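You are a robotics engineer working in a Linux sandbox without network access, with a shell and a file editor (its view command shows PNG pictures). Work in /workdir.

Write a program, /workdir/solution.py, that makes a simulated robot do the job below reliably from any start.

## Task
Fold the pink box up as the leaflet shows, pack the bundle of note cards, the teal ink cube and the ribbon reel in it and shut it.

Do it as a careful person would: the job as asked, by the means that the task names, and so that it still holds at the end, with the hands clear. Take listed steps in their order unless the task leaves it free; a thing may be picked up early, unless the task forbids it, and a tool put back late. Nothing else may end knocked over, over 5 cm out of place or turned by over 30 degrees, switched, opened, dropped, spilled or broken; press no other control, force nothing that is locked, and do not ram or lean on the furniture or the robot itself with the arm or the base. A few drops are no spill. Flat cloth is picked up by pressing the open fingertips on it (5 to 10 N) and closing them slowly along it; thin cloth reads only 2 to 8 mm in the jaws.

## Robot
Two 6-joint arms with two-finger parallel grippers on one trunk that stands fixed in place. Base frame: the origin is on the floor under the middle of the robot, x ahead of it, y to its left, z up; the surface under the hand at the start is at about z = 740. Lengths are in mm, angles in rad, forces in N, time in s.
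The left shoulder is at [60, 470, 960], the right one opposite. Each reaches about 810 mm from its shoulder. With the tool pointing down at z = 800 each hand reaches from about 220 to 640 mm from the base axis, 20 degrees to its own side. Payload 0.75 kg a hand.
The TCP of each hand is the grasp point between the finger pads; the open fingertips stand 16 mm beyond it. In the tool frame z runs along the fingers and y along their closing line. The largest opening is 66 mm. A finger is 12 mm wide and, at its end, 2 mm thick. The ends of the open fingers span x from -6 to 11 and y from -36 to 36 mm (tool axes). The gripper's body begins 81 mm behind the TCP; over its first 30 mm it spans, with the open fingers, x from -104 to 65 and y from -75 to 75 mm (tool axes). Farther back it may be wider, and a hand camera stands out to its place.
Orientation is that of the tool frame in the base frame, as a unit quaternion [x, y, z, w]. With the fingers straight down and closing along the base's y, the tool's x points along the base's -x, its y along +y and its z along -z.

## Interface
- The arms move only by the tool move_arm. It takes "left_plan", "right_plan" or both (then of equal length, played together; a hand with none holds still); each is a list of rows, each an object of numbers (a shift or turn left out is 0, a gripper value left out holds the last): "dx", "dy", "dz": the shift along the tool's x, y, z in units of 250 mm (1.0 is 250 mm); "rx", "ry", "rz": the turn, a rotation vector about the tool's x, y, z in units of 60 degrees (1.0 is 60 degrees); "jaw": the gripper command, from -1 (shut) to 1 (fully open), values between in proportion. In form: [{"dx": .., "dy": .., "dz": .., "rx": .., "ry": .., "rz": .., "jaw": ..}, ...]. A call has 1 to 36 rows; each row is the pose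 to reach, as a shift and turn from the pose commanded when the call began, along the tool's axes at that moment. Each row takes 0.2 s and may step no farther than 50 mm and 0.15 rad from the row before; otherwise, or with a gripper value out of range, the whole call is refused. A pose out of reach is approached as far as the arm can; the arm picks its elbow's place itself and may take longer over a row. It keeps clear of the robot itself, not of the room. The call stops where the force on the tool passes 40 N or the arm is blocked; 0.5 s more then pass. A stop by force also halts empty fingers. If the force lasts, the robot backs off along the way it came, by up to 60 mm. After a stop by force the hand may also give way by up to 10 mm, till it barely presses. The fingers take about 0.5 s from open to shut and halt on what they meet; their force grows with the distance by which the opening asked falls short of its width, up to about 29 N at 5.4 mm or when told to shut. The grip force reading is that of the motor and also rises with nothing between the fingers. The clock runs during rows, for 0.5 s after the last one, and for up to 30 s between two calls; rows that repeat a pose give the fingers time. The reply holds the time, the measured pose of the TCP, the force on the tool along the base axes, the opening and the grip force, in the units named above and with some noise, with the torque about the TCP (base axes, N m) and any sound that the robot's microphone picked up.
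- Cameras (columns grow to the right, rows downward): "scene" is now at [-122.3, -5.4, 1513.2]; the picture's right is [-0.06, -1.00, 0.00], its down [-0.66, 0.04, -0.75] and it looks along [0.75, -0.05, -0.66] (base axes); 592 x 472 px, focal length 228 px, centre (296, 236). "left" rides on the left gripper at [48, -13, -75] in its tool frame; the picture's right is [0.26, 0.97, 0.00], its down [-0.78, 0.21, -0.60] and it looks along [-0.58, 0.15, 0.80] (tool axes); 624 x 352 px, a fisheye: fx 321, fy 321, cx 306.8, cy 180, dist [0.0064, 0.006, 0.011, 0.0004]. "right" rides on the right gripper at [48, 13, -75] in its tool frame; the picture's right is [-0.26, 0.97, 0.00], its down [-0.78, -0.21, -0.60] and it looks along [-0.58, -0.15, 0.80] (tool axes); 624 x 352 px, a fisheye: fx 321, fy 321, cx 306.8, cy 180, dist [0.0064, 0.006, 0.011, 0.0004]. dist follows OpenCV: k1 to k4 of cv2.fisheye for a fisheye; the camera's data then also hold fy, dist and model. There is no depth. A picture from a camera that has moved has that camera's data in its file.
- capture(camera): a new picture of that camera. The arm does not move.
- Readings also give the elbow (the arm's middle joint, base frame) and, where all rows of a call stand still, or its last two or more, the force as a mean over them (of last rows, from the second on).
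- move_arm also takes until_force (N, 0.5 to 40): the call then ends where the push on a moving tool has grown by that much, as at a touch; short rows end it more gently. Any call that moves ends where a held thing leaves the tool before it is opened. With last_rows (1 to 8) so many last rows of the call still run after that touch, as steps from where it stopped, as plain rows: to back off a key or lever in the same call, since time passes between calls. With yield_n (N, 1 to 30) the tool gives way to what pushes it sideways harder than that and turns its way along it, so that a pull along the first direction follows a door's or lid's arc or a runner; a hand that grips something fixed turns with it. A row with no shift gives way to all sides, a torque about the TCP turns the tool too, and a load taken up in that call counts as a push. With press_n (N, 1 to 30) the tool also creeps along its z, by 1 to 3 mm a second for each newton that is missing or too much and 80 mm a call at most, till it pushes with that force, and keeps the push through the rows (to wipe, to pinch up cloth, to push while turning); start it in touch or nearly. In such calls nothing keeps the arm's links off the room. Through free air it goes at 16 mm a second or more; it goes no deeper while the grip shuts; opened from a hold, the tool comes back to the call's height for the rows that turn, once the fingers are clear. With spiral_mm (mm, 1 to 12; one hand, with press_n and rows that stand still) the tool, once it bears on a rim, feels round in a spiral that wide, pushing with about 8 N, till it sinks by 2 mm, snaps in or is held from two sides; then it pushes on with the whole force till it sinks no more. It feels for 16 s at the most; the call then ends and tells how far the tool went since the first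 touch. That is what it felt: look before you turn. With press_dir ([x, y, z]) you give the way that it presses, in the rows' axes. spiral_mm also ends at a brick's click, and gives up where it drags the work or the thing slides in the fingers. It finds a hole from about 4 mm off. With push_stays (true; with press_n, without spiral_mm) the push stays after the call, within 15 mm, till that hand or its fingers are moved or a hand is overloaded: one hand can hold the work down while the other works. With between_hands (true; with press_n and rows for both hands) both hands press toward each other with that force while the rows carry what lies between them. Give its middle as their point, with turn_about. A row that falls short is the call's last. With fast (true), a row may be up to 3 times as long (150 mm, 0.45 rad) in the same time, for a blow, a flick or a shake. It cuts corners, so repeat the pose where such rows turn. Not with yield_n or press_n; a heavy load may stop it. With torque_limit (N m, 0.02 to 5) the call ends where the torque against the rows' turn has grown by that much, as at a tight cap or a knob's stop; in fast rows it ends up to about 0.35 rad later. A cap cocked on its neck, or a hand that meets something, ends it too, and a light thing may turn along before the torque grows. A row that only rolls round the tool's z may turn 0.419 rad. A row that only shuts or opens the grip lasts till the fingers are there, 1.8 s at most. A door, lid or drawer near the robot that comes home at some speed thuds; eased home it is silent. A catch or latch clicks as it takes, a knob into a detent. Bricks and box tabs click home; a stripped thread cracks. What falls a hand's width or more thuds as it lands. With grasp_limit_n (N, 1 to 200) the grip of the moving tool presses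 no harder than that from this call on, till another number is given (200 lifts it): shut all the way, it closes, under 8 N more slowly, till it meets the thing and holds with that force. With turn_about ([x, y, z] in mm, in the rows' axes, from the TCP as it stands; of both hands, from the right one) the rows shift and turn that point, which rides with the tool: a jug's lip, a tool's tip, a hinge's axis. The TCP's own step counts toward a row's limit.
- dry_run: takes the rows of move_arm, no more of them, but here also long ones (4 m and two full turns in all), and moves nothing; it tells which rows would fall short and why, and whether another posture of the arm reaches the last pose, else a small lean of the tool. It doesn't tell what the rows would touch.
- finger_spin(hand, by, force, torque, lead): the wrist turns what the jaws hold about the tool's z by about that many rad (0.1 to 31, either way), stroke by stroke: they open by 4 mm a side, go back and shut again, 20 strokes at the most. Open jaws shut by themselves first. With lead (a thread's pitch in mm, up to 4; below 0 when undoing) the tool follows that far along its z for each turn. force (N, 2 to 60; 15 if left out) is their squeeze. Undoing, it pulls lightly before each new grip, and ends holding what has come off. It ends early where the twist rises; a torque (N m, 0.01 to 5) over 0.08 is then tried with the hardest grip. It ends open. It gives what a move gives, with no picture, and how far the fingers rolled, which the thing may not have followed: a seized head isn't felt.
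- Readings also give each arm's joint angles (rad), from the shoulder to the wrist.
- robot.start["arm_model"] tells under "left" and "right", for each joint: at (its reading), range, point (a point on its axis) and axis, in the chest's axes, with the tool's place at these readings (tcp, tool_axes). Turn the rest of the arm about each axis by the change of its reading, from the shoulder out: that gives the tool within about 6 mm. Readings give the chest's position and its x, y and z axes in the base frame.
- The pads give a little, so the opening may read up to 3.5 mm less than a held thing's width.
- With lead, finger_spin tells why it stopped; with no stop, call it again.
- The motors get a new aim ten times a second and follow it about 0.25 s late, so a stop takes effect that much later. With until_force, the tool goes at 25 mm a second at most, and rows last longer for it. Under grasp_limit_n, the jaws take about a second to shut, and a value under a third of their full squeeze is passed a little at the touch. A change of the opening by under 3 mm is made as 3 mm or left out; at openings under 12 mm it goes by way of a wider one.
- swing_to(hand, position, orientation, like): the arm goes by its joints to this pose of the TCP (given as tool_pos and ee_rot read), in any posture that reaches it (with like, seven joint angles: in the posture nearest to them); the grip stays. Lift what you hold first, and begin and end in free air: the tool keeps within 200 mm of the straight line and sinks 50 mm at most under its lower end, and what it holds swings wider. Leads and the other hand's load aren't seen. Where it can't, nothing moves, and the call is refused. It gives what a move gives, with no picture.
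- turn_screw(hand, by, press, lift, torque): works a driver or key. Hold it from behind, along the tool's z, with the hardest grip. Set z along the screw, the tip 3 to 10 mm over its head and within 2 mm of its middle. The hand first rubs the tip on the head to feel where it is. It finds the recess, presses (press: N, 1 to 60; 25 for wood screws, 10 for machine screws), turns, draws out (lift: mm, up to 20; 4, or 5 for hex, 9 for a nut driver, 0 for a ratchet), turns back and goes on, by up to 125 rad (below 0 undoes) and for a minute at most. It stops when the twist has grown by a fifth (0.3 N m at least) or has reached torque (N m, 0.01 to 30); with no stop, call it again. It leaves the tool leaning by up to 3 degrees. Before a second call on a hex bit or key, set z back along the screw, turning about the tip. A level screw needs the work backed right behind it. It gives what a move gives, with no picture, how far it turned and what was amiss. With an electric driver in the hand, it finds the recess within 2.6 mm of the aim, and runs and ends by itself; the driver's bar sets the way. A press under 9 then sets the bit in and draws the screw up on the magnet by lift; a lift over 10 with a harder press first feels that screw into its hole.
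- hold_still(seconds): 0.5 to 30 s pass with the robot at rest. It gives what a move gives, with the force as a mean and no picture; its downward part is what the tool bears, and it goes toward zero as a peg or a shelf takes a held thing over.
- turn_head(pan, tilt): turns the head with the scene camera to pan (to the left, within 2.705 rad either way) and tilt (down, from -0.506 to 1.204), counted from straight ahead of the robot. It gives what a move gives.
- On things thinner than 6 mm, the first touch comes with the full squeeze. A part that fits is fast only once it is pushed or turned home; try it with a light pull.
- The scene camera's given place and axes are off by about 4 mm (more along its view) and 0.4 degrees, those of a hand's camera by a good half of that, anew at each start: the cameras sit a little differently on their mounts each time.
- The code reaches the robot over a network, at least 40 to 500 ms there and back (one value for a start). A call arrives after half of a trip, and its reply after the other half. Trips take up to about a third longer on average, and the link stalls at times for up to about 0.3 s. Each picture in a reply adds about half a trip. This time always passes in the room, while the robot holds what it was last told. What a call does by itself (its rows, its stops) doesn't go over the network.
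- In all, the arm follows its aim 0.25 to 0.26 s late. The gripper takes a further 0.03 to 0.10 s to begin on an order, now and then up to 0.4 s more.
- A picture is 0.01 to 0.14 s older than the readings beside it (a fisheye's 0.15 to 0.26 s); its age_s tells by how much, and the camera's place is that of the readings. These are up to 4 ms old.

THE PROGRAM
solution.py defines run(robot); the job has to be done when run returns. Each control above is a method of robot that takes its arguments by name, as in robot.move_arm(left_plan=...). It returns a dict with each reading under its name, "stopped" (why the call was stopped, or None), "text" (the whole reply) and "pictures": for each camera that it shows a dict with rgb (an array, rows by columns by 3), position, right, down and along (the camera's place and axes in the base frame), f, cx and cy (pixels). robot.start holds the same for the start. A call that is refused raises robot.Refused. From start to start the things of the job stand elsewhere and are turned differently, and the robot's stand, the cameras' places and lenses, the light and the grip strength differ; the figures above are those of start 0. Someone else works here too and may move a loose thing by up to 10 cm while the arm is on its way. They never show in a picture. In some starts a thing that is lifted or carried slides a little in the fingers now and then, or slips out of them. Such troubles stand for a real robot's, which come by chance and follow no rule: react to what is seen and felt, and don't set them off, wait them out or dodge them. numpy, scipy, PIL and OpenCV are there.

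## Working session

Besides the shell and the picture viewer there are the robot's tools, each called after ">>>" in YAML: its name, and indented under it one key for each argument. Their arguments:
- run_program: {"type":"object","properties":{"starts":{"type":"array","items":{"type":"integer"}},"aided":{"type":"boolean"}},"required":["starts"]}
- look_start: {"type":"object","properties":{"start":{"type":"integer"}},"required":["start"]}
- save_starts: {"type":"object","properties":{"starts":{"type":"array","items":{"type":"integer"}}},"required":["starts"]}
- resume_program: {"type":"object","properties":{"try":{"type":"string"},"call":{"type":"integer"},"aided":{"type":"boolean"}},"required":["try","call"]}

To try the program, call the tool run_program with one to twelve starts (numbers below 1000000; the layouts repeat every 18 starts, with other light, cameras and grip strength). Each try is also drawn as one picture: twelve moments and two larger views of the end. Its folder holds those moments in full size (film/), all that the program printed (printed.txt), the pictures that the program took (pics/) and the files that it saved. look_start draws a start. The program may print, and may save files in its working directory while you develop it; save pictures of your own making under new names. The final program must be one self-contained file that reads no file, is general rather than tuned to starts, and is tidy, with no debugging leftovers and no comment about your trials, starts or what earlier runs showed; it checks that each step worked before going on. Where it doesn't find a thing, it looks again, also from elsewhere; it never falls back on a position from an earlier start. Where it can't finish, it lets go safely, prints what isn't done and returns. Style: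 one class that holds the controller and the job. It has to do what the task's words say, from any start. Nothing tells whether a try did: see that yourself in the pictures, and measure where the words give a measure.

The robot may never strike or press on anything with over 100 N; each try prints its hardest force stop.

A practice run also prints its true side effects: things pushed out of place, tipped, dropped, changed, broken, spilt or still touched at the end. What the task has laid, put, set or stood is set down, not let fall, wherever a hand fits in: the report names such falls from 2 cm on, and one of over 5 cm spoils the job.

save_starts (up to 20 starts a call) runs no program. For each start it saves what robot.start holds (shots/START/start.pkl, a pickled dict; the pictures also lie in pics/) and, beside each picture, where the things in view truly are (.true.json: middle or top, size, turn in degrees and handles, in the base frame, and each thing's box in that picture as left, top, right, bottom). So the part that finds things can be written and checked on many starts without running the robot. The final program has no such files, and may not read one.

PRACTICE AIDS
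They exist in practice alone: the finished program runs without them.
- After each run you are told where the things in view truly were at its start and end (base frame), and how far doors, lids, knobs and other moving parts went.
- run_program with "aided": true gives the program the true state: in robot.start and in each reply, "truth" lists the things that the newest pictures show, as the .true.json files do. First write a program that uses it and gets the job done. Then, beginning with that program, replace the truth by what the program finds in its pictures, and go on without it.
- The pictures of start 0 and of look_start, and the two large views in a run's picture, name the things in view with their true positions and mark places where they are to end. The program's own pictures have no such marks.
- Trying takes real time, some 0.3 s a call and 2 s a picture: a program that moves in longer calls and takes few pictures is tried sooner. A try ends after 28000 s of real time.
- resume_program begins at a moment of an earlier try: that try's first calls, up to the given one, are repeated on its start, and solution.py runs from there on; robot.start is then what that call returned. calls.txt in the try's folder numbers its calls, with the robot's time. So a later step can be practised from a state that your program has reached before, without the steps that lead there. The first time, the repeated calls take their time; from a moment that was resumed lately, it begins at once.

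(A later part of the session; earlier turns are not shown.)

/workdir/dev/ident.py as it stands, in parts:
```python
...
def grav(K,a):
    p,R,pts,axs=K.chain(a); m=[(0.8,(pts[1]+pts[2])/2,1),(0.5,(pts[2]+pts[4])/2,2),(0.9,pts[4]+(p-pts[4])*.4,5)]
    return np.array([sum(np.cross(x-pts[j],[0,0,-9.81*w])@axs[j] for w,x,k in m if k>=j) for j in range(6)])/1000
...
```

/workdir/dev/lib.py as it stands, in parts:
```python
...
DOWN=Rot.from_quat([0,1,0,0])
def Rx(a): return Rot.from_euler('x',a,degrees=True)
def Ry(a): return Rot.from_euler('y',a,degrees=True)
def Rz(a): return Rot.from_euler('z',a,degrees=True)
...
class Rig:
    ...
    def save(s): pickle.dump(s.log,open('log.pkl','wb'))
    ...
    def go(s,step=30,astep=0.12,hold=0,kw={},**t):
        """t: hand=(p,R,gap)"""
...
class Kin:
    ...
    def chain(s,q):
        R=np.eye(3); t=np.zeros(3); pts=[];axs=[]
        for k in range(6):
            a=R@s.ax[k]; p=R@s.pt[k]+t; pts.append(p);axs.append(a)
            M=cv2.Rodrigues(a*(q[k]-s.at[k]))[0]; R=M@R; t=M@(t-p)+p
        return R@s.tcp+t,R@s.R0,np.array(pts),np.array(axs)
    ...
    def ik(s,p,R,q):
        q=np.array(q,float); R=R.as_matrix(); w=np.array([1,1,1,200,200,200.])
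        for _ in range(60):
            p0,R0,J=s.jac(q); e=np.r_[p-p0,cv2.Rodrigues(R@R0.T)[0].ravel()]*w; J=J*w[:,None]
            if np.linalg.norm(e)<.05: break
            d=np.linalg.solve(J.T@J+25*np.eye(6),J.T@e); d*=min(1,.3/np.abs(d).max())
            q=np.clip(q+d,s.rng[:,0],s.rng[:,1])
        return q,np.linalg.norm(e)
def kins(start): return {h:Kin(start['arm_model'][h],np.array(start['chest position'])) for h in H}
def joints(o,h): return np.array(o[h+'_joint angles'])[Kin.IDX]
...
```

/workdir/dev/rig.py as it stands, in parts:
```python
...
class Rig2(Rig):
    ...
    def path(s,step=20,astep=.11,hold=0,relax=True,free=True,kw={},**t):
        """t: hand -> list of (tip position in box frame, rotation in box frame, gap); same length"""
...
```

```bash
cd /workdir/dev; cat > jerr.py <<'E'
import sys
from lib import *
from ident0 import grav
run,st,h=sys.argv[1],int(sys.argv[2]),sys.argv[3]
L=pickle.load(open(f'../runs/{run}_start{st}/log.pkl','rb')); s=pickle.load(open(f'../shots/{st%18}/start.pkl','rb')); K=kins(s)[h]
qp=joints(s,h)
for l in L:
    if l['tag']!='move': continue
    q=joints(l['o'],h); qc=K.ik(l['P'][h],Rot.from_quat(l['R'][h]),q)[0]
    p,R,pts,axs=K.chain(q); f=np.array(l['o'].get(h+'_mean force',l['o'][h+'_wrist_force']))
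    tw=np.array([np.cross(pts[4]-pts[j],f)@axs[j]/1000 for j in range(3)])
    print(np.round(q,2).tolist()[:3],'dq',((q-qp)*1000).round().astype(int),'e',((qc-q)*1000).round().astype(int),'tau',tw,'G',grav(K,q)[1:3],l['o']['t']); qp=q
E
sed -n '1,5p' ident.py > ident0.py; python3 jerr.py 014 4 right
```

```text
[0.58, 0.55, 1.33] dq [ -501    47   509   195  -665 -2155] e [ 2 -6 -8 -5  4  7] tau [ 0.1 -0.3  1.1] G [7.  3.3] 4.1
[0.55, 0.77, 1.2] dq [ -38  225 -130   14  -84  -61] e [  0 -13   2  -7  -5   7] tau [ 0.  -0.1 -0. ] G [7.6 3.2] 6.4
[0.54, 0.77, 1.2] dq [-2  0  0  0  0  0] e [  2 -13   2  -7  -5   7] tau [ 0.2 -0.3  0. ] G [7.6 3.2] 8.7
[0.54, 0.77, 1.2] dq [0 0 0 0 0 0] e [  2 -13   2  -7  -5   7] tau [ 0.2 -0.9 -0.5] G [7.6 3.2] 10.4
[0.56, 1.16, 0.59] dq [  14  384 -606   60  332   85] e [  1 -11   7  -3  -6   1] tau [ 0.  -1.  -0.7] G [8.6 3.3] 12.3
[0.56, 1.16, 0.61] dq [  0   0  16   2 -11  -1] e [  1 -13  -5  -5   3   1] tau [ 0.  -0.7  0.6] G [8.6 3.3] 13.7
[0.56, 1.15, 0.6] dq [ 0 -1 -6 -2  7 -6] e [  1 -12  -2  -3  -2   5] tau [-0.1  0.1 -1. ] G [8.6 3.3] 15.0
[0.56, 1.18, 0.6] dq [  0  26   2   0 -22   0] e [  1   9   2  -1 -19  -3] tau [-0.5 -6.3 -2.1] G [8.6 3.3] 16.5
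[0.56, 1.09, 0.79] dq [   3  -93  187    3 -123  -21] e [ 16 -21  18   4   1   5] tau [-2.4 -0.  -2.8] G [8.4 3.2] 18.3
[0.56, 1.08, 0.8] dq [ 0 -5 10 -7 13  6] e [ 14 -35  10   9   8   3] tau [-2.1  3.1 -0. ] G [8.4 3.2] 20.1
[0.57, 1.06, 0.83] dq [ 12 -19  27   7   8   5] e [  6 -40   1   2   6   1] tau [-0.8  4.3 -0.3] G [8.3 3.2] 21.8
[0.58, 1.04, 0.85] dq [  6 -19  24   0   4   2] e [  3 -50   5   2   0   3] tau [-0.1  4.1 -0.6] G [8.3 3.2] 23.5
[0.59, 1.01, 0.93] dq [   8  -30   80  -56 -168  -13] e [  4 -44   1  -7  -7   5] tau [-0.3  3.6 -0.8] G [8.3 3.2] 24.8
[0.59, 1.01, 0.93] dq [  0   0   4  -1 -21  -3] e [  1 -15  -7  -4  -1   4] tau [-0.1  0.2  1.9] G [8.3 3.2] 26.1
[0.6, 0.94, 1.08] dq [ 18 -72 148   7 -78   0] e [  7 -36   4  -4  -2   7] tau [-1.1  2.7 -1.7] G [8.  3.1] 27.9
[0.59, 0.99, 0.95] dq [ -14   46 -129   -6   71    0] e [ -3   7 -15  -5   3   5] tau [ 0.6 -2.2  1.5] G [8.2 3.2] 29.4
[0.62, 0.9, 1.18] dq [  31  -93  225    9 -120    3] e [  6 -34  -1  -2  -1   8] tau [-0.4  3.1 -1.5] G [7.8 3. ] 31.6
[0.59, 0.99, 0.95] dq [ -33   96 -229   -9  120   -3] e [ -1   4 -12  -5   3   5] tau [ 0.5 -2.   1.5] G [8.2 3.2] 33.3
[0.64, 0.86, 1.25] dq [  49 -134  306   11 -160   12] e [  6 -38   5   0  -5   4] tau [-0.9  2.7 -1.7] G [7.7 3. ] 36.0
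[0.59, 0.99, 0.96] dq [ -49  131 -299   -5  155  -14] e [ -1   7 -18 -11   8   7] tau [ 0.4 -1.5  1.9] G [8.2 3.2] 38.1
[0.65, 0.83, 1.3] dq [  60 -154  344   10 -176   21] e [  5 -38   7  -2  -9   1] tau [-0.1  3.2 -1.6] G [7.6 2.9] 41.1
[0.59, 1.0, 0.93] dq [ -58  161 -366  -17  192  -10] e [-3  0  3 -4 -8 -4] tau [ 0.3 -2.2  1.4] G [8.3 3.2] 43.2
[0.59, 0.97, 0.93] dq [  0 -25   0  -6  45   3] e [ -1 -44  -6  -3   4   5] tau [0.2 4.6 1.8] G [8.2 3.3] 44.8
[0.66, 0.78, 1.31] dq [  66 -193  375    9 -187   23] e [  1 -43   6   3  -7   4] tau [-0.6  3.9 -1.3] G [7.5 3. ] 47.3
[0.61, 0.87, 1.08] dq [ -49   92 -225   -2  114  -14] e [  0   6 -16  -6   5   2] tau [ 0.3 -1.7  1.9] G [7.9 3.2] 49.2
[0.66, 0.76, 1.35] dq [  56 -113  269    9 -140   12] e [  3 -42   1  -2  -1  11] tau [-0.4  3.8 -1.2] G [7.4 3. ] 51.5
[0.61, 0.87, 1.08] dq [ -56  113 -269   -5  140  -16] e [  0   6 -16 -10   5   6] tau [ 0.1 -1.3  2.1] G [7.9 3.2] 53.5
[0.68, 0.73, 1.4] dq [  68 -138  312    2 -157   27] e [  3 -42   5   3  -9   6] tau [-0.   4.  -1.1] G [7.3 2.9] 56.0
[0.61, 0.87, 1.09] dq [ -66  135 -310   -7  157  -23] e [ -2   9 -18  -5   5   2] tau [ 0.2 -1.6  2. ] G [7.9 3.2] 58.1
[0.69, 0.72, 1.44] dq [  82 -147  357   14 -196   26] e [  0 -40   6   1  -8   5] tau [-0.6  3.1 -1.5] G [7.2 2.9] 60.8
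[0.61, 0.87, 1.08] dq [ -80  152 -363  -13  198  -26] e [ -4   4 -12  -6   3   2] tau [ 0.4 -2.1  1.6] G [8.  3.2] 63.3
[0.7, 0.7, 1.49] dq [  89 -176  409   18 -222   26] e [  4 -38   3  -1  -7  13] tau [-0.3  3.3 -1.5] G [7.  2.8] 66.5
[0.61, 0.87, 1.09] dq [ -93  172 -403  -14  220  -31] e [  0   8 -18  -9   5   7] tau [ 0.9 -1.2  2. ] G [7.9 3.2] 69.2
```

```bash
cd /workdir; cat > solution.py <<'E'
import sys; sys.path.insert(0,'/workdir/dev')
from rig import *
def run(robot):
    g=Rig2(robot); K=g.K; rng=np.random.default_rng(2)
    Q={h:joints(g.o,h) for h in H}
    for i in range(72):
        t={}
        for h,sg in(('left',1),('right',-1)):
            while True:
                if i%4==0:
                    p=np.array([rng.uniform(280,560 if sg>0 else 500),sg*rng.uniform(100,200 if sg>0 else 420),rng.uniform(830,900)])
                    R=Rx(-sg*rng.uniform(-10,45))*Ry(rng.uniform(-30,20))*Rz(-sg*rng.uniform(-30,100))*DOWN
                else:
                    d=rng.normal(size=3); p=g.P[h]+d/np.linalg.norm(d)*rng.choice([20,35]); R=Rot.from_rotvec(rng.normal(size=3)*.04)*g.R[h]
                q,e=K[h].ik(p,R,Q[h])
                if e<.2 and q[2]>.5 and .4<q[4]<2.05 and abs(q[5])<2.8 and p[2]>825 and p[0]>275 and p[1]*sg>90 and (sg>0 or p[0]<505): break
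            Q[h]=q; t[h]=(p,R)
        o=g.go(**t,hold=1,step=(25 if i%4==0 else rng.choice([4,10,20]))); g.log[-1]['q']=dict(Q)
        if 'reach' in o['text'] : print(i,o['text'][-300:]); break
    g.save()
E
python3 dev/fake.py 10
```

```text
fake done 72 calls 137 s
```

>>> run_program:
  starts: [10,17]
  aided: true

```text
start 10: the program ran to its end; ended at 146 s after 72 calls; force stops 0; side effects: none; picture: runs/015_start10/film.png
truly, at the start (base frame, mm): pink box middle [367.0, -301.0, 741.0], turned 176.0 degrees; bundle of note cards middle [473.0, 83.0, 757.0], turned -86.0 degrees; pink box inside top [367.0, -302.0, 743.0], turned 176.0 degrees; teal ink cube middle [381.0, 77.0, 757.0], turned -86.0 degrees; ribbon reel middle [305.0, 71.0, 757.0], turned -86.0 degrees; order board middle [395.0, 78.0, 744.0], turned -86.0 degrees; pink box left back ear middle [478.0, -415.0, 741.0], turned to 0.0 degrees (shut 90.0, open 0.0); pink box left side middle [485.0, -308.0, 741.0], turned to 0.0 degrees (shut 90.0, open 0.0); pink box back wall middle [360.0, -409.0, 741.0], turned to -0.0 degrees (shut 90.0, open 0.0); pink box left lid wing middle [461.0, -522.0, 741.0], turned to 0.0 degrees (shut 90.0, open 0.0); pink box left front ear middle [492.0, -201.0, 741.0], turned to -0.0 degrees (shut 90.0, open 0.0); pink box lid middle [354.0, -511.0, 741.0], turned to 0.0 degrees (shut 90.0, open 0.0); pink box inner wall middle [378.0, -133.0, 741.0], turned to -0.0 degrees (shut 90.0, open 0.0); pink box front wall middle [374.0, -193.0, 741.0], turned to -0.0 degrees (shut 90.0, open 0.0); folded yellow t-shirt middle [381.0, 311.0, 792.0], turned -90.0 degrees; pink box wall top middle [376.0, -163.0, 741.0], turned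 to -0.0 degrees (shut 90.0, open 0.0)
truly, at the end (base frame, mm): pink box middle [367.0, -301.0, 741.0], turned 176.0 degrees; bundle of note cards middle [473.0, 83.0, 757.0], turned -86.0 degrees; pink box inside top [367.0, -302.0, 743.0], turned 176.0 degrees; teal ink cube middle [381.0, 77.0, 757.0], turned -86.0 degrees; ribbon reel middle [305.0, 71.0, 757.0], turned -86.0 degrees; pink box front wall middle [374.0, -193.0, 741.0], turned to -0.0 degrees (shut 90.0, open 0.0); pink box wall top middle [376.0, -163.0, 741.0], turned to -0.0 degrees (shut 90.0, open 0.0); pink box left side middle [485.0, -308.0, 741.0], turned to 0.0 degrees (shut 90.0, open 0.0); pink box inner wall middle [378.0, -133.0, 741.0], turned to -0.0 degrees (shut 90.0, open 0.0); pink box left front ear middle [492.0, -201.0, 741.0], turned to -0.0 degrees (shut 90.0, open 0.0); pink box right side middle [249.0, -293.0, 741.0], turned to 0.0 degrees (shut 90.0, open 0.0); folded yellow t-shirt middle [381.0, 312.0, 792.0], turned -90.0 degrees; pink box right front ear middle [256.0, -186.0, 741.0], turned to -0.0 degrees (shut 90.0, open 0.0); folded yellow t-shirt middle [387.0, 305.0, 771.0], turned -89.0 degrees; pink box back wall middle [360.0, -409.0, 741.0], turned to -0.0 degrees (shut 90.0, open 0.0); folded yellow t-shirt middle [390.0, 309.0, 750.0], turned -91.0 degrees
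truly, parts that move: pink box left back ear turns from 90 (shut) to 0 (open) degrees: 0 at the start, 0 to 0 on the way, 0 at the end; pink box left side turns from 90 (shut) to 0 (open) degrees: 0 at the start, 0 to 0 on the way, 0 at the end; pink box back wall turns from 90 (shut) to 0 (open) degrees: -0 at the start, -0 to -0 on the way, -0 at the end; pink box left lid wing turns from 90 (shut) to 0 (open) degrees: 0 at the start, 0 to 0 on the way, 0 at the end; pink box left front ear turns from 90 (shut) to 0 (open) degrees: -0 at the start, -0 to -0 on the way, -0 at the end; pink box lid turns from 90 (shut) to 0 (open) degrees: 0 at the start, 0 to 0 on the way, 0 at the end; pink box inner wall turns from 90 (shut) to 0 (open) degrees: -0 at the start, -0 to -0 on the way, -0 at the end; pink box front wall turns from 90 (shut) to 0 (open) degrees: -0 at the start, -0 to -0 on the way, -0 at the end

start 17: the program ran to its end; ended at 143 s after 72 calls; force stops 0; side effects: none; picture: runs/015_start17/film.png
truly, at the start (base frame, mm): pink box middle [456.0, -221.0, 741.0], turned -167.0 degrees; bundle of note cards middle [494.0, 110.0, 757.0], turned -107.0 degrees; pink box inside top [456.0, -223.0, 743.0], turned -167.0 degrees; teal ink cube middle [406.0, 137.0, 757.0], turned -107.0 degrees; ribbon reel middle [333.0, 159.0, 757.0], turned -107.0 degrees; order board middle [419.0, 133.0, 744.0], turned -107.0 degrees; folded yellow t-shirt middle [431.0, 361.0, 792.0], turned -90.0 degrees; folded yellow t-shirt middle [437.0, 355.0, 771.0], turned -89.0 degrees; folded yellow t-shirt middle [440.0, 360.0, 750.0], turned -91.0 degrees; pink box right front ear middle [316.0, -144.0, 741.0], turned to -0.0 degrees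 (shut 90.0, open 0.0); pink box right side middle [341.0, -249.0, 741.0], turned to 0.0 degrees (shut 90.0, open 0.0); pink box inner wall middle [417.0, -58.0, 741.0], turned to -0.0 degrees (shut 90.0, open 0.0); pink box front wall middle [431.0, -116.0, 741.0], turned to -0.0 degrees (shut 90.0, open 0.0); pink box wall top middle [424.0, -87.0, 741.0], turned to -0.0 degrees (shut 90.0, open 0.0); pink box right back ear middle [366.0, -353.0, 741.0], turned to 0.0 degrees (shut 90.0, open 0.0); pink box back wall middle [481.0, -327.0, 741.0], turned to -0.0 degrees (shut 90.0, open 0.0)
truly, at the end (base frame, mm): pink box middle [456.0, -221.0, 741.0], turned -167.0 degrees; bundle of note cards middle [494.0, 110.0, 757.0], turned -107.0 degrees; pink box inside top [456.0, -223.0, 743.0], turned -167.0 degrees; teal ink cube middle [406.0, 137.0, 757.0], turned -107.0 degrees; ribbon reel middle [333.0, 159.0, 757.0], turned -107.0 degrees; pink box right side middle [341.0, -249.0, 741.0], turned to 0.0 degrees (shut 90.0, open 0.0); pink box right back ear middle [366.0, -353.0, 741.0], turned to 0.0 degrees (shut 90.0, open 0.0); order board middle [419.0, 133.0, 744.0], turned -107.0 degrees; pink box right front ear middle [316.0, -144.0, 741.0], turned to -0.0 degrees (shut 90.0, open 0.0); pink box back wall middle [481.0, -327.0, 741.0], turned to -0.0 degrees (shut 90.0, open 0.0); pink box front wall middle [431.0, -116.0, 741.0], turned to -0.0 degrees (shut 90.0, open 0.0); folded yellow t-shirt middle [431.0, 361.0, 792.0], turned -90.0 degrees; folded yellow t-shirt middle [437.0, 355.0, 771.0], turned -89.0 degrees; pink box wall top middle [424.0, -87.0, 741.0], turned to -0.0 degrees (shut 90.0, open 0.0); folded yellow t-shirt middle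 [440.0, 360.0, 750.0], turned -91.0 degrees; pink box inner wall middle [417.0, -58.0, 741.0], turned to -0.0 degrees (shut 90.0, open 0.0)
truly, parts that move: pink box right front ear turns from 90 (shut) to 0 (open) degrees: -0 at the start, -0 to -0 on the way, -0 at the end; pink box right side turns from 90 (shut) to 0 (open) degrees: 0 at the start, 0 to 0 on the way, 0 at the end; pink box inner wall turns from 90 (shut) to 0 (open) degrees: -0 at the start, -0 to -0 on the way, -0 at the end; pink box front wall turns from 90 (shut) to 0 (open) degrees: -0 at the start, -0 to -0 on the way, -0 at the end; pink box wall top turns from 90 (shut) to 0 (open) degrees: -0 at the start, -0 to -0 on the way, -0 at the end; pink box right back ear turns from 90 (shut) to 0 (open) degrees: 0 at the start, 0 to 0 on the way, 0 at the end; pink box back wall turns from 90 (shut) to 0 (open) degrees: -0 at the start, -0 to -0 on the way, -0 at the end; pink box left front ear turns from 90 (shut) to 0 (open) degrees: -0 at the start, -0 to -0 on the way, -0 at the end
```

```bash
cd /workdir; ls; ls dev runs; wc -l dev/*.py; cat dev/lib.py
```

```text
dev
pics
runs
shots
solution.py
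start0
dev:
__pycache__
fake.py
flat.py
ident.py
ident0.py
jerr.py
lib.py
mont.py
play.py
rect.py
rig.py
v

runs:
002_start4
003_start0
004_start0
005_start4
006_start4
007_start12
007_start4
008_start4
009_start4
010_start4
011_start4
012_start4
013_start4
014_start4
015_start10
015_start17
   41 dev/fake.py
   59 dev/flat.py
   24 dev/ident.py
    5 dev/ident0.py
   12 dev/jerr.py
  113 dev/lib.py
   17 dev/mont.py
   32 dev/play.py
   13 dev/rect.py
   78 dev/rig.py
  394 total
import numpy as np, cv2, pickle, json
from scipy.spatial.transform import Rotation as Rot, Slerp
np.set_printoptions(precision=1, suppress=True, linewidth=200)
H=('left','right')
DOWN=Rot.from_quat([0,1,0,0])
def Rx(a): return Rot.from_euler('x',a,degrees=True)
def Ry(a): return Rot.from_euler('y',a,degrees=True)
def Rz(a): return Rot.from_euler('z',a,degrees=True)
def project(cam,X):
    X=np.asarray(X,float)-cam['position']
    x,y,z=X@np.array(cam['right']),X@np.array(cam['down']),X@np.array(cam['along'])
    if cam.get('model')=='fisheye':
        r=np.hypot(x,y)+1e-9; t=np.arctan2(r,z); k=cam['dist']; t2=t*t
        s=t*(1+t2*(k[0]+t2*(k[1]+t2*(k[2]+t2*k[3]))))/r
        return np.stack([cam['cx']+cam['f']*x*s,cam['cy']+cam['fy']*y*s],-1)
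    return np.stack([cam['cx']+cam['f']*x/z,cam['cy']+cam['f']*y/z],-1)
def rays(cam,uv):
    uv=np.asarray(uv,float)
    x=(uv[...,0]-cam['cx'])/cam['f']; y=(uv[...,1]-cam['cy'])/cam.get('fy',cam['f'])
    if cam.get('model')=='fisheye':
        d=np.hypot(x,y)+1e-9; t=d.copy(); k=cam['dist']
        for _ in range(8):
            t2=t*t; t=d/(1+t2*(k[0]+t2*(k[1]+t2*(k[2]+t2*k[3]))))
        s=np.sin(t)/d; x,y,z=x*s,y*s,np.cos(t)
    else: z=np.ones_like(x)
    return x[...,None]*np.array(cam['right'])+y[...,None]*np.array(cam['down'])+z[...,None]*np.array(cam['along'])
def loadpic(f):
    c=json.load(open(f[:-4]+'.json'))
    for k in('position','right','down','along'): c[k]=np.array(c[k])
    c['rgb']=cv2.imread(f)[...,::-1].copy(); return c
class Rig:
    def __init__(s,robot):
        s.r=robot; s.o=robot.start; s.log=[]
        s.P={h:np.array(s.o[h+'_tool_pos']) for h in H}
        s.R={h:Rot.from_quat(s.o[h+'_ee_rot']) for h in H}
        s.J={h:1. for h in H}
    def rec(s,o,tag=''):
        s.o=o
        s.log.append(dict(tag=tag,o={k:v for k,v in o.items()},P=dict(s.P),R={h:s.R[h].as_quat() for h in H}))
    def save(s): pickle.dump(s.log,open('log.pkl','wb'))
    def pos(s,h): return np.array(s.o[h+'_tool_pos'])
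    def rot(s,h): return Rot.from_quat(s.o[h+'_ee_rot'])
    def rows(s,plans,**kw):
        """plans: hand -> list of (p,R,gap or None)"""
        n=len(next(iter(plans.values())))
        for a in range(0,n,36):
            args={}
            for h,pl in plans.items():
                rr=[]
                for p,R,g in pl[a:a+36]:
                    d=s.R[h].inv().apply(p-s.P[h])/250; w=(s.R[h].inv()*R).as_rotvec()/np.radians(60)
                    row=dict(zip(('dx','dy','dz','rx','ry','rz'),map(float,np.r_[d,w])))
                    if g is not None: row['jaw']=float(np.clip(g/33-1,-1,1))
                    rr.append(row)
                args[h+'_plan']=rr
            o=s.r.move_arm(**args,**kw)
            for h,pl in plans.items(): s.P[h],s.R[h]=np.array(pl[a:a+36][-1][0],float),pl[a:a+36][-1][1]
            s.rec(o,'move')
            if o['stopped']: print('STOPPED',o['stopped']); break
        return o
    def go(s,step=30,astep=0.12,hold=0,kw={},**t):
        """t: hand=(p,R,gap)"""
        n=1; T={}
        for h,v in t.items():
            p,R,g=(list(v)+[None,None])[:3]
            p=s.P[h] if p is None else np.array(p,float); R=s.R[h] if R is None else R
            w=(s.R[h].inv()*R).as_rotvec(); T[h]=(p,w,g)
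            n=max(n,int(np.ceil(max(np.linalg.norm(p-s.P[h])/step,np.linalg.norm(w)/astep))))
        plans={h:[(s.P[h]+(p-s.P[h])*min(1,k/n),s.R[h]*Rot.from_rotvec(w*min(1,k/n)),g) for k in range(1,n+1+hold)] for h,(p,w,g) in T.items()}
        return s.rows(plans,**kw)
    def cap(s,c):
        o=s.r.capture(camera=c)
        s.log.append(dict(tag='cap',o=o,P=dict(s.P),R={h:s.R[h].as_quat() for h in H}))
        return o
    def state(s,h):
        o=s.o
        return f"{h} cmd {s.P[h]} err {s.pos(h)-s.P[h]} rerr {np.degrees((s.rot(h)*s.R[h].inv()).as_rotvec())} F {np.array(o[h+'_wrist_force'])} gap {o[h+'_finger_gap']}"
def truth(o):
    return {t['name'].replace('pink box ',''):t for t in o['truth']}
def angles(o):
    T=truth(o)
    b=T.get('pink box')
    return (f"box {b['centre']} {b['yaw']} t{b['tilt']} " if b else '')+' '.join(f"{''.join(w[0] for w in k.split())}={v['now']:.0f}" for k,v in T.items() if 'now' in v)

class Kin:
    IDX=[0,1,3,4,5,6]
    def __init__(s,m,chest):
        i=s.IDX
        s.at=np.array(m['at'])[i]; s.rng=np.array(m['range'])[i]; s.pt=np.array(m['point'])[i]+chest
        s.ax=np.array(m['axis'])[i]; s.ax/=np.linalg.norm(s.ax,axis=1)[:,None]
        s.tcp=np.array(m['tcp'])+chest; s.R0=Rot.from_matrix(np.array(m['tool_axes']).T).as_matrix()
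    def chain(s,q):
        R=np.eye(3); t=np.zeros(3); pts=[];axs=[]
        for k in range(6):
            a=R@s.ax[k]; p=R@s.pt[k]+t; pts.append(p);axs.append(a)
            M=cv2.Rodrigues(a*(q[k]-s.at[k]))[0]; R=M@R; t=M@(t-p)+p
        return R@s.tcp+t,R@s.R0,np.array(pts),np.array(axs)
    def jac(s,q):
        p,R,pts,axs=s.chain(q)
        return p,R,np.vstack([np.cross(axs,p-pts).T,axs.T])
    def ik(s,p,R,q):
        q=np.array(q,float); R=R.as_matrix(); w=np.array([1,1,1,200,200,200.])
        for _ in range(60):
            p0,R0,J=s.jac(q); e=np.r_[p-p0,cv2.Rodrigues(R@R0.T)[0].ravel()]*w; J=J*w[:,None]
            if np.linalg.norm(e)<.05: break
            d=np.linalg.solve(J.T@J+25*np.eye(6),J.T@e); d*=min(1,.3/np.abs(d).max())
            q=np.clip(q+d,s.rng[:,0],s.rng[:,1])
        return q,np.linalg.norm(e)
def kins(start): return {h:Kin(start['arm_model'][h],np.array(start['chest position'])) for h in H}
def joints(o,h): return np.array(o[h+'_joint angles'])[Kin.IDX]
def frame(z,y):
    z=np.array(z,float); z/=np.linalg.norm(z); y=np.array(y,float); y-=z*(y@z); y/=np.linalg.norm(y)
    return Rot.from_matrix(np.array([np.cross(y,z),y,z]).T)
```

```bash
cd /workdir; cat dev/rig.py; cat dev/flat.py; cat solution.py; cat dev/ident0.py
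```

```text
from lib import *
import flat
PLAY=np.array([2.3,15.5,7.5,1.8,4.,2.5])/1000
TIP=np.array([3,0,16.])
class Rig2(Rig):
    def __init__(s,robot,model=None):
        super().__init__(robot); s.K=kins(robot.start if 'arm_model' in robot.start else model)
        s.q={h:joints(s.o,h) for h in H}; s.bias={h:np.zeros(6) for h in H}
        s.cal={h:(np.zeros(3),Rot.identity()) for h in H}   # true = read + dp ; Rtrue = Rread*dR
        s.gap={h:s.o[h+'_finger_gap'] for h in H}
        s.off={h:TIP.copy() for h in H}; s.side={h:0 for h in H}
        s.T={h:s.tip(h) for h in H}
        s.box(s.o)
        s.lead={h:np.array([-PLAY,PLAY]) for h in H}
        if s.o['t']==0:
            for h in H: s.P[h]=s.P[h]+[0,0,5]; s.R[h]=DOWN
    def box(s,o):
        b=truth(o).get('pink box')
        if b: s.c=np.array([*b['centre'][:2],740.]); s.B=Rz(b['yaw']-180)
    def W(s,*p): return s.c+s.B.apply(p)
    def tip(s,h):
        R=s.rot(h)*s.cal[h][1]; return s.pos(h)+s.cal[h][0]+R.apply(s.off[h]+[0,s.side[h]*s.o[h+'_finger_gap']/2,0]),R
    def point(s,h,side=0,x=3,z=16):
        p,R=s.T[h]; new=np.array([x,0,z],float); s.T[h]=(p+R.apply(new-s.off[h]+[0,(side-s.side[h])*s.gap[h]/2,0]),R); s.off[h]=new; s.side[h]=side
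    def btip(s,h): return s.B.inv().apply(s.tip(h)[0]-s.c)
    def sync(s,h,p=None,R=None):
        p=s.pos(h) if p is None else np.array(p,float); R=s.rot(h) if R is None else R
        o=s.r.swing_to(hand=h,position=[float(a) for a in p],orientation=[float(a) for a in R.as_quat()])
        s.P[h],s.R[h]=p,R; s.rec(o,'swing'); s.q[h]=joints(o,h); s.T[h]=s.tip(h); return o
    def ikt(s,h,p,R,q,g):
        q,e=s.K[h].ik(p-R.apply(s.off[h]+[0,s.side[h]*max(g,0)/2,0])-s.cal[h][0],R*s.cal[h][1].inv(),q)
        if e>1: raise RuntimeError(f'{h} unreachable {p} {e:.0f} {np.round(q,2).tolist()}')
        return q
    def path(s,step=20,astep=.11,hold=0,relax=True,free=True,kw={},**t):
        """t: hand -> list of (tip position in box frame, rotation in box frame, gap); same length"""
        m=len(next(iter(t.values()))); D={h:[] for h in t}
        for i in range(m):
            n=1; seg={}
            for h,v in t.items():
                p,R,g=(list(v[i])+[None,None])[:3]; p0,R0=s.T[h]
                p=p0 if p is None else s.W(*p); R=R0 if R is None else s.B*R
                w=(R0.inv()*R).as_rotvec(); g=s.gap[h] if g is None else g
                seg[h]=(p0,R0,p,w,s.gap[h],g); s.T[h]=(p,R); s.gap[h]=g
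                n=max(n,int(np.ceil(max(np.linalg.norm(p-p0)/step,np.linalg.norm(w)/astep))))
            for h,(p0,R0,p,w,g0,g) in seg.items():
                D[h]+=[(p0+(p-p0)*k/n,R0*Rot.from_rotvec(w*k/n),g0+(g-g0)*k/n) for k in range(1,n+1)]
        plans={}; SG={}
        for h,d in D.items():
            q=joints(s.o,h); qp=s.q[h]; sg=np.zeros(6); pl=[]; lo,hi=s.lead[h]
            def pose(qc,g):
                p,R,_,_=s.K[h].chain(qc); return (p,Rot.from_matrix(R),g)
            for p,R,g in d+[d[-1]]*(1+hold):
                q=s.ikt(h,p,R,qp,g); sg=np.clip(sg+(q-qp)/(.25*PLAY+.001),-1,1); qp=q
                pl.append(pose(q+lo+(hi-lo)*(sg+1)/2,g))
            if relax: pl.append(pose(q+(lo+hi)/2,g))
            s.q[h]=q; plans[h]=pl; SG[h]=sg
        o=s.rows(plans,**kw)
        if o['stopped'] or 'out of reach' in o['text']:
            for h in D: s.P[h],s.R[h]=s.pos(h),s.rot(h); s.q[h]=joints(o,h); s.T[h]=s.tip(h); s.lead[h]=np.array([-PLAY,PLAY])
        elif free:
            for h in D:
                e=s.q[h]-joints(o,h); sg=SG[h]; w=np.abs(sg)>.9
                s.lead[h]+=e*w*np.array([.45-.2*sg,.45+.2*sg])
        for l in o['text'].split('\n'):
            if not l.startswith(('left_','right_','chest','head','t:','right joints','left joints','stops so')): print('  !!',l)
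        return o
    def to(s,h,p=None,R=None,g=None,**k): return s.path(**{h:[(p,R,g)]},**k)
    def fix(s,h,n=2,tol=.8):
        for _ in range(n):
            if np.linalg.norm(s.tip(h)[0]-s.T[h][0])<tol: break
            s.q[h]=joints(s.o,h); s.path(**{h:[(None,)]})
    def look(s,h):
        o=s.cap(h); s.box(o); cam=o['pictures'][h]
        x,n,m,sd,_,_=flat.fit(cam,s.c,s.B.as_euler('zyx',degrees=True)[0],s.pos(h))
        R=s.rot(h); s.cal[h]=(x[:3],R.inv()*Rot.from_rotvec(x[3:])*R); s.T[h]=s.tip(h); s.q[h]=joints(s.o,h)
        print('look',h,x[:3],np.degrees(x[3:]),n,round(m,2),sd[:3])
    def say(s,tag,*hs):
        print(tag,*[f"| {h[0]} {s.btip(h)} e {s.B.inv().apply(s.tip(h)[0]-s.T[h][0])} F {s.B.inv().apply(s.o[h+'_wrist_force']).round(0)} g{s.o[h+'_finger_gap']:.0f}" for h in hs],'|',' '.join(a for a in angles(s.o).replace('.0','').split() if not a.endswith(('=0','=-0','t0','box'))))
from lib import *
HALF=[(0,194),(33,194),(35,197),(66,197),(68,194),(85.5,194),(89,141.4),(92,139.5),(133,139.5),(143,118),(143,80),(145,79),(145,-79),(143,-80),(143,-118),(133,-139.5),(94.5,-139.5),(88,-143),(98,-147),(108,-155),(120,-170),(132,-191),(132,-265),(87.5,-281),(87.5,-288.5),(82,-289),(71,-333),(0,-333)]
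def outline(half=HALF):
    h=np.array(half,float); return np.vstack([h,(h*[-1,1])[::-1][1:-1]])
def samples(poly,d=5):
    P=[];N=[];I=[]
    for i in range(len(poly)):
        a,b=poly[i],poly[(i+1)%len(poly)]; L=np.linalg.norm(b-a)
        if L<9: continue
        n=int(L/d); t=(b-a)/L
        for k in range(n):
            P.append(a+(b-a)*(k+.5)/n); N.append([-t[1],t[0]]); I.append((i,(k+.5)/n))
    return np.array(P),np.array(N),I
def pinkness(rgb):
    f=cv2.GaussianBlur(rgb.astype(np.float32),(0,0),.7)
    return (f[...,0]-f[...,1]), f.sum(-1)
def moved(cam,x,about):
    R=Rot.from_rotvec(x[3:]); c=dict(cam)
    c['position']=R.apply(cam['position']-about)+about+x[:3]
    for k in('right','down','along'): c[k]=R.apply(cam[k])
    return c
def samp(im,uv):
    return cv2.remap(im,uv[...,0].astype(np.float32),uv[...,1].astype(np.float32),cv2.INTER_LINEAR,borderValue=np.nan)
def fit(cam,c,th,about,half=HALF,z=742.5):
    P,N,I=samples(outline(half)); B=Rz(th)
    X=B.apply(np.c_[P,0*P[:,0]])+[c[0],c[1],z]; N3=B.apply(np.c_[N,0*P[:,0]])
    pk,br=pinkness(cam['rgb']); x=np.zeros(6)
    for rng in (25,15,10,6,4,4):
        cc=moved(cam,x,about); p=project(cc,X); n=project(cc,X+N3)-p; t=project(cc,X+np.cross(N3,[0,0,1]))-p
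        t/=np.linalg.norm(t,axis=1)[:,None]; nn=np.c_[-t[:,1],t[:,0]]; nn*=np.sign((nn*n).sum(1))[:,None]
        s=np.arange(-rng-3,rng+3.1,.5); uv=p[:,None]+nn[:,None]*s[None,:,None]
        v=samp(pk,uv)
        a,b=v[:,:-12],v[:,12:]; mid=v[:,4:-8]-v[:,8:-4]
        ok=(a>25)&(b<-10); sc=np.where(ok,mid,0); sc[np.isnan(sc)]=0
        k=sc.argmax(1); good=sc.max(1)>10
        w=np.where(np.abs(np.arange(sc.shape[1])[None]-k[:,None])<=3,np.nan_to_num(mid).clip(0)**2,0); off=(w*s[6:-6]).sum(1)/(w.sum(1)+1e-9)
        q=p+nn*off[:,None]
        for it in range(4):
            f=lambda x:((project(moved(cam,x,about),X[good])-q[good])*nn[good]).sum(1)
            r=f(x); J=np.array([(f(x+e)-r)/e.sum() for e in np.diag([.1]*3+[1e-3]*3)]).T
            wt=1/(1+(r/(rng/6))**2); pr=1/np.array([15]*3+[.1]*3)**2
            A=J.T@(J*wt[:,None])+np.diag(pr); x=x-np.linalg.solve(A,J.T@(wt*r)+pr*x)
    res=np.full(len(X),np.nan); res[good]=-r/np.abs((n*nn).sum(1))[good]
    return x,good.sum(),np.median(np.abs(r)),np.sqrt(np.diag(np.linalg.inv(A))),res,I
if __name__=='__main__':
    import sys
    L=pickle.load(open(sys.argv[1]+'/log.pkl','rb')); RES=[]
    for i,l in enumerate(L):
        if l['tag']!='cap': continue
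        (h,cam),=l['o']['pictures'].items(); o=L[i-1]['o']; b=truth(l['o']).get('pink box')
        if b is None: continue
        about=np.array(o[h+'_tool_pos']) if h!='scene' else cam['position']
        x,n,m,sd,res,I=fit(cam,b['centre'],b['yaw']-180,about)
        R=Rot.from_quat(o[h+'_ee_rot']) if h!='scene' else Rot.identity()
        print(h,about,'dp',x[:3],'dr',np.degrees(x[3:]),'tool dr',R.inv().apply(np.degrees(x[3:])),n,round(m,2),sd[:3],joints(o,h) if h!='scene' else '')
        if h!='scene': RES.append(res)
    RES=np.array(RES); poly=outline(); idx=np.array([i for i,_ in I]); fr=np.array([f for _,f in I])
    for e in sorted(set(idx)):
        print(poly[e],poly[(e+1)%len(poly)],[round(float(np.nanmedian(RES[:,(idx==e)&s])),1) for s in(fr<.5,fr>=.5)])
import sys; sys.path.insert(0,'/workdir/dev')
from rig import *
def run(robot):
    g=Rig2(robot); K=g.K; rng=np.random.default_rng(2)
    Q={h:joints(g.o,h) for h in H}
    for i in range(72):
        t={}
        for h,sg in(('left',1),('right',-1)):
            while True:
                if i%4==0:
                    p=np.array([rng.uniform(280,560 if sg>0 else 500),sg*rng.uniform(100,200 if sg>0 else 420),rng.uniform(830,900)])
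                    R=Rx(-sg*rng.uniform(-10,45))*Ry(rng.uniform(-30,20))*Rz(-sg*rng.uniform(-30,100))*DOWN
                else:
                    d=rng.normal(size=3); p=g.P[h]+d/np.linalg.norm(d)*rng.choice([20,35]); R=Rot.from_rotvec(rng.normal(size=3)*.04)*g.R[h]
                q,e=K[h].ik(p,R,Q[h])
                if e<.2 and q[2]>.5 and .4<q[4]<2.05 and abs(q[5])<2.8 and p[2]>825 and p[0]>275 and p[1]*sg>90 and (sg>0 or p[0]<505): break
            Q[h]=q; t[h]=(p,R)
        o=g.go(**t,hold=1,step=(25 if i%4==0 else rng.choice([4,10,20]))); g.log[-1]['q']=dict(Q)
        if 'reach' in o['text'] : print(i,o['text'][-300:]); break
    g.save()
from lib import *
from scipy.optimize import least_squares
def grav(K,a):
    p,R,pts,axs=K.chain(a); m=[(0.8,(pts[1]+pts[2])/2,1),(0.5,(pts[2]+pts[4])/2,2),(0.9,pts[4]+(p-pts[4])*.4,5)]
    return np.array([sum(np.cross(x-pts[j],[0,0,-9.81*w])@axs[j] for w,x,k in m if k>=j) for j in range(6)])/1000
```

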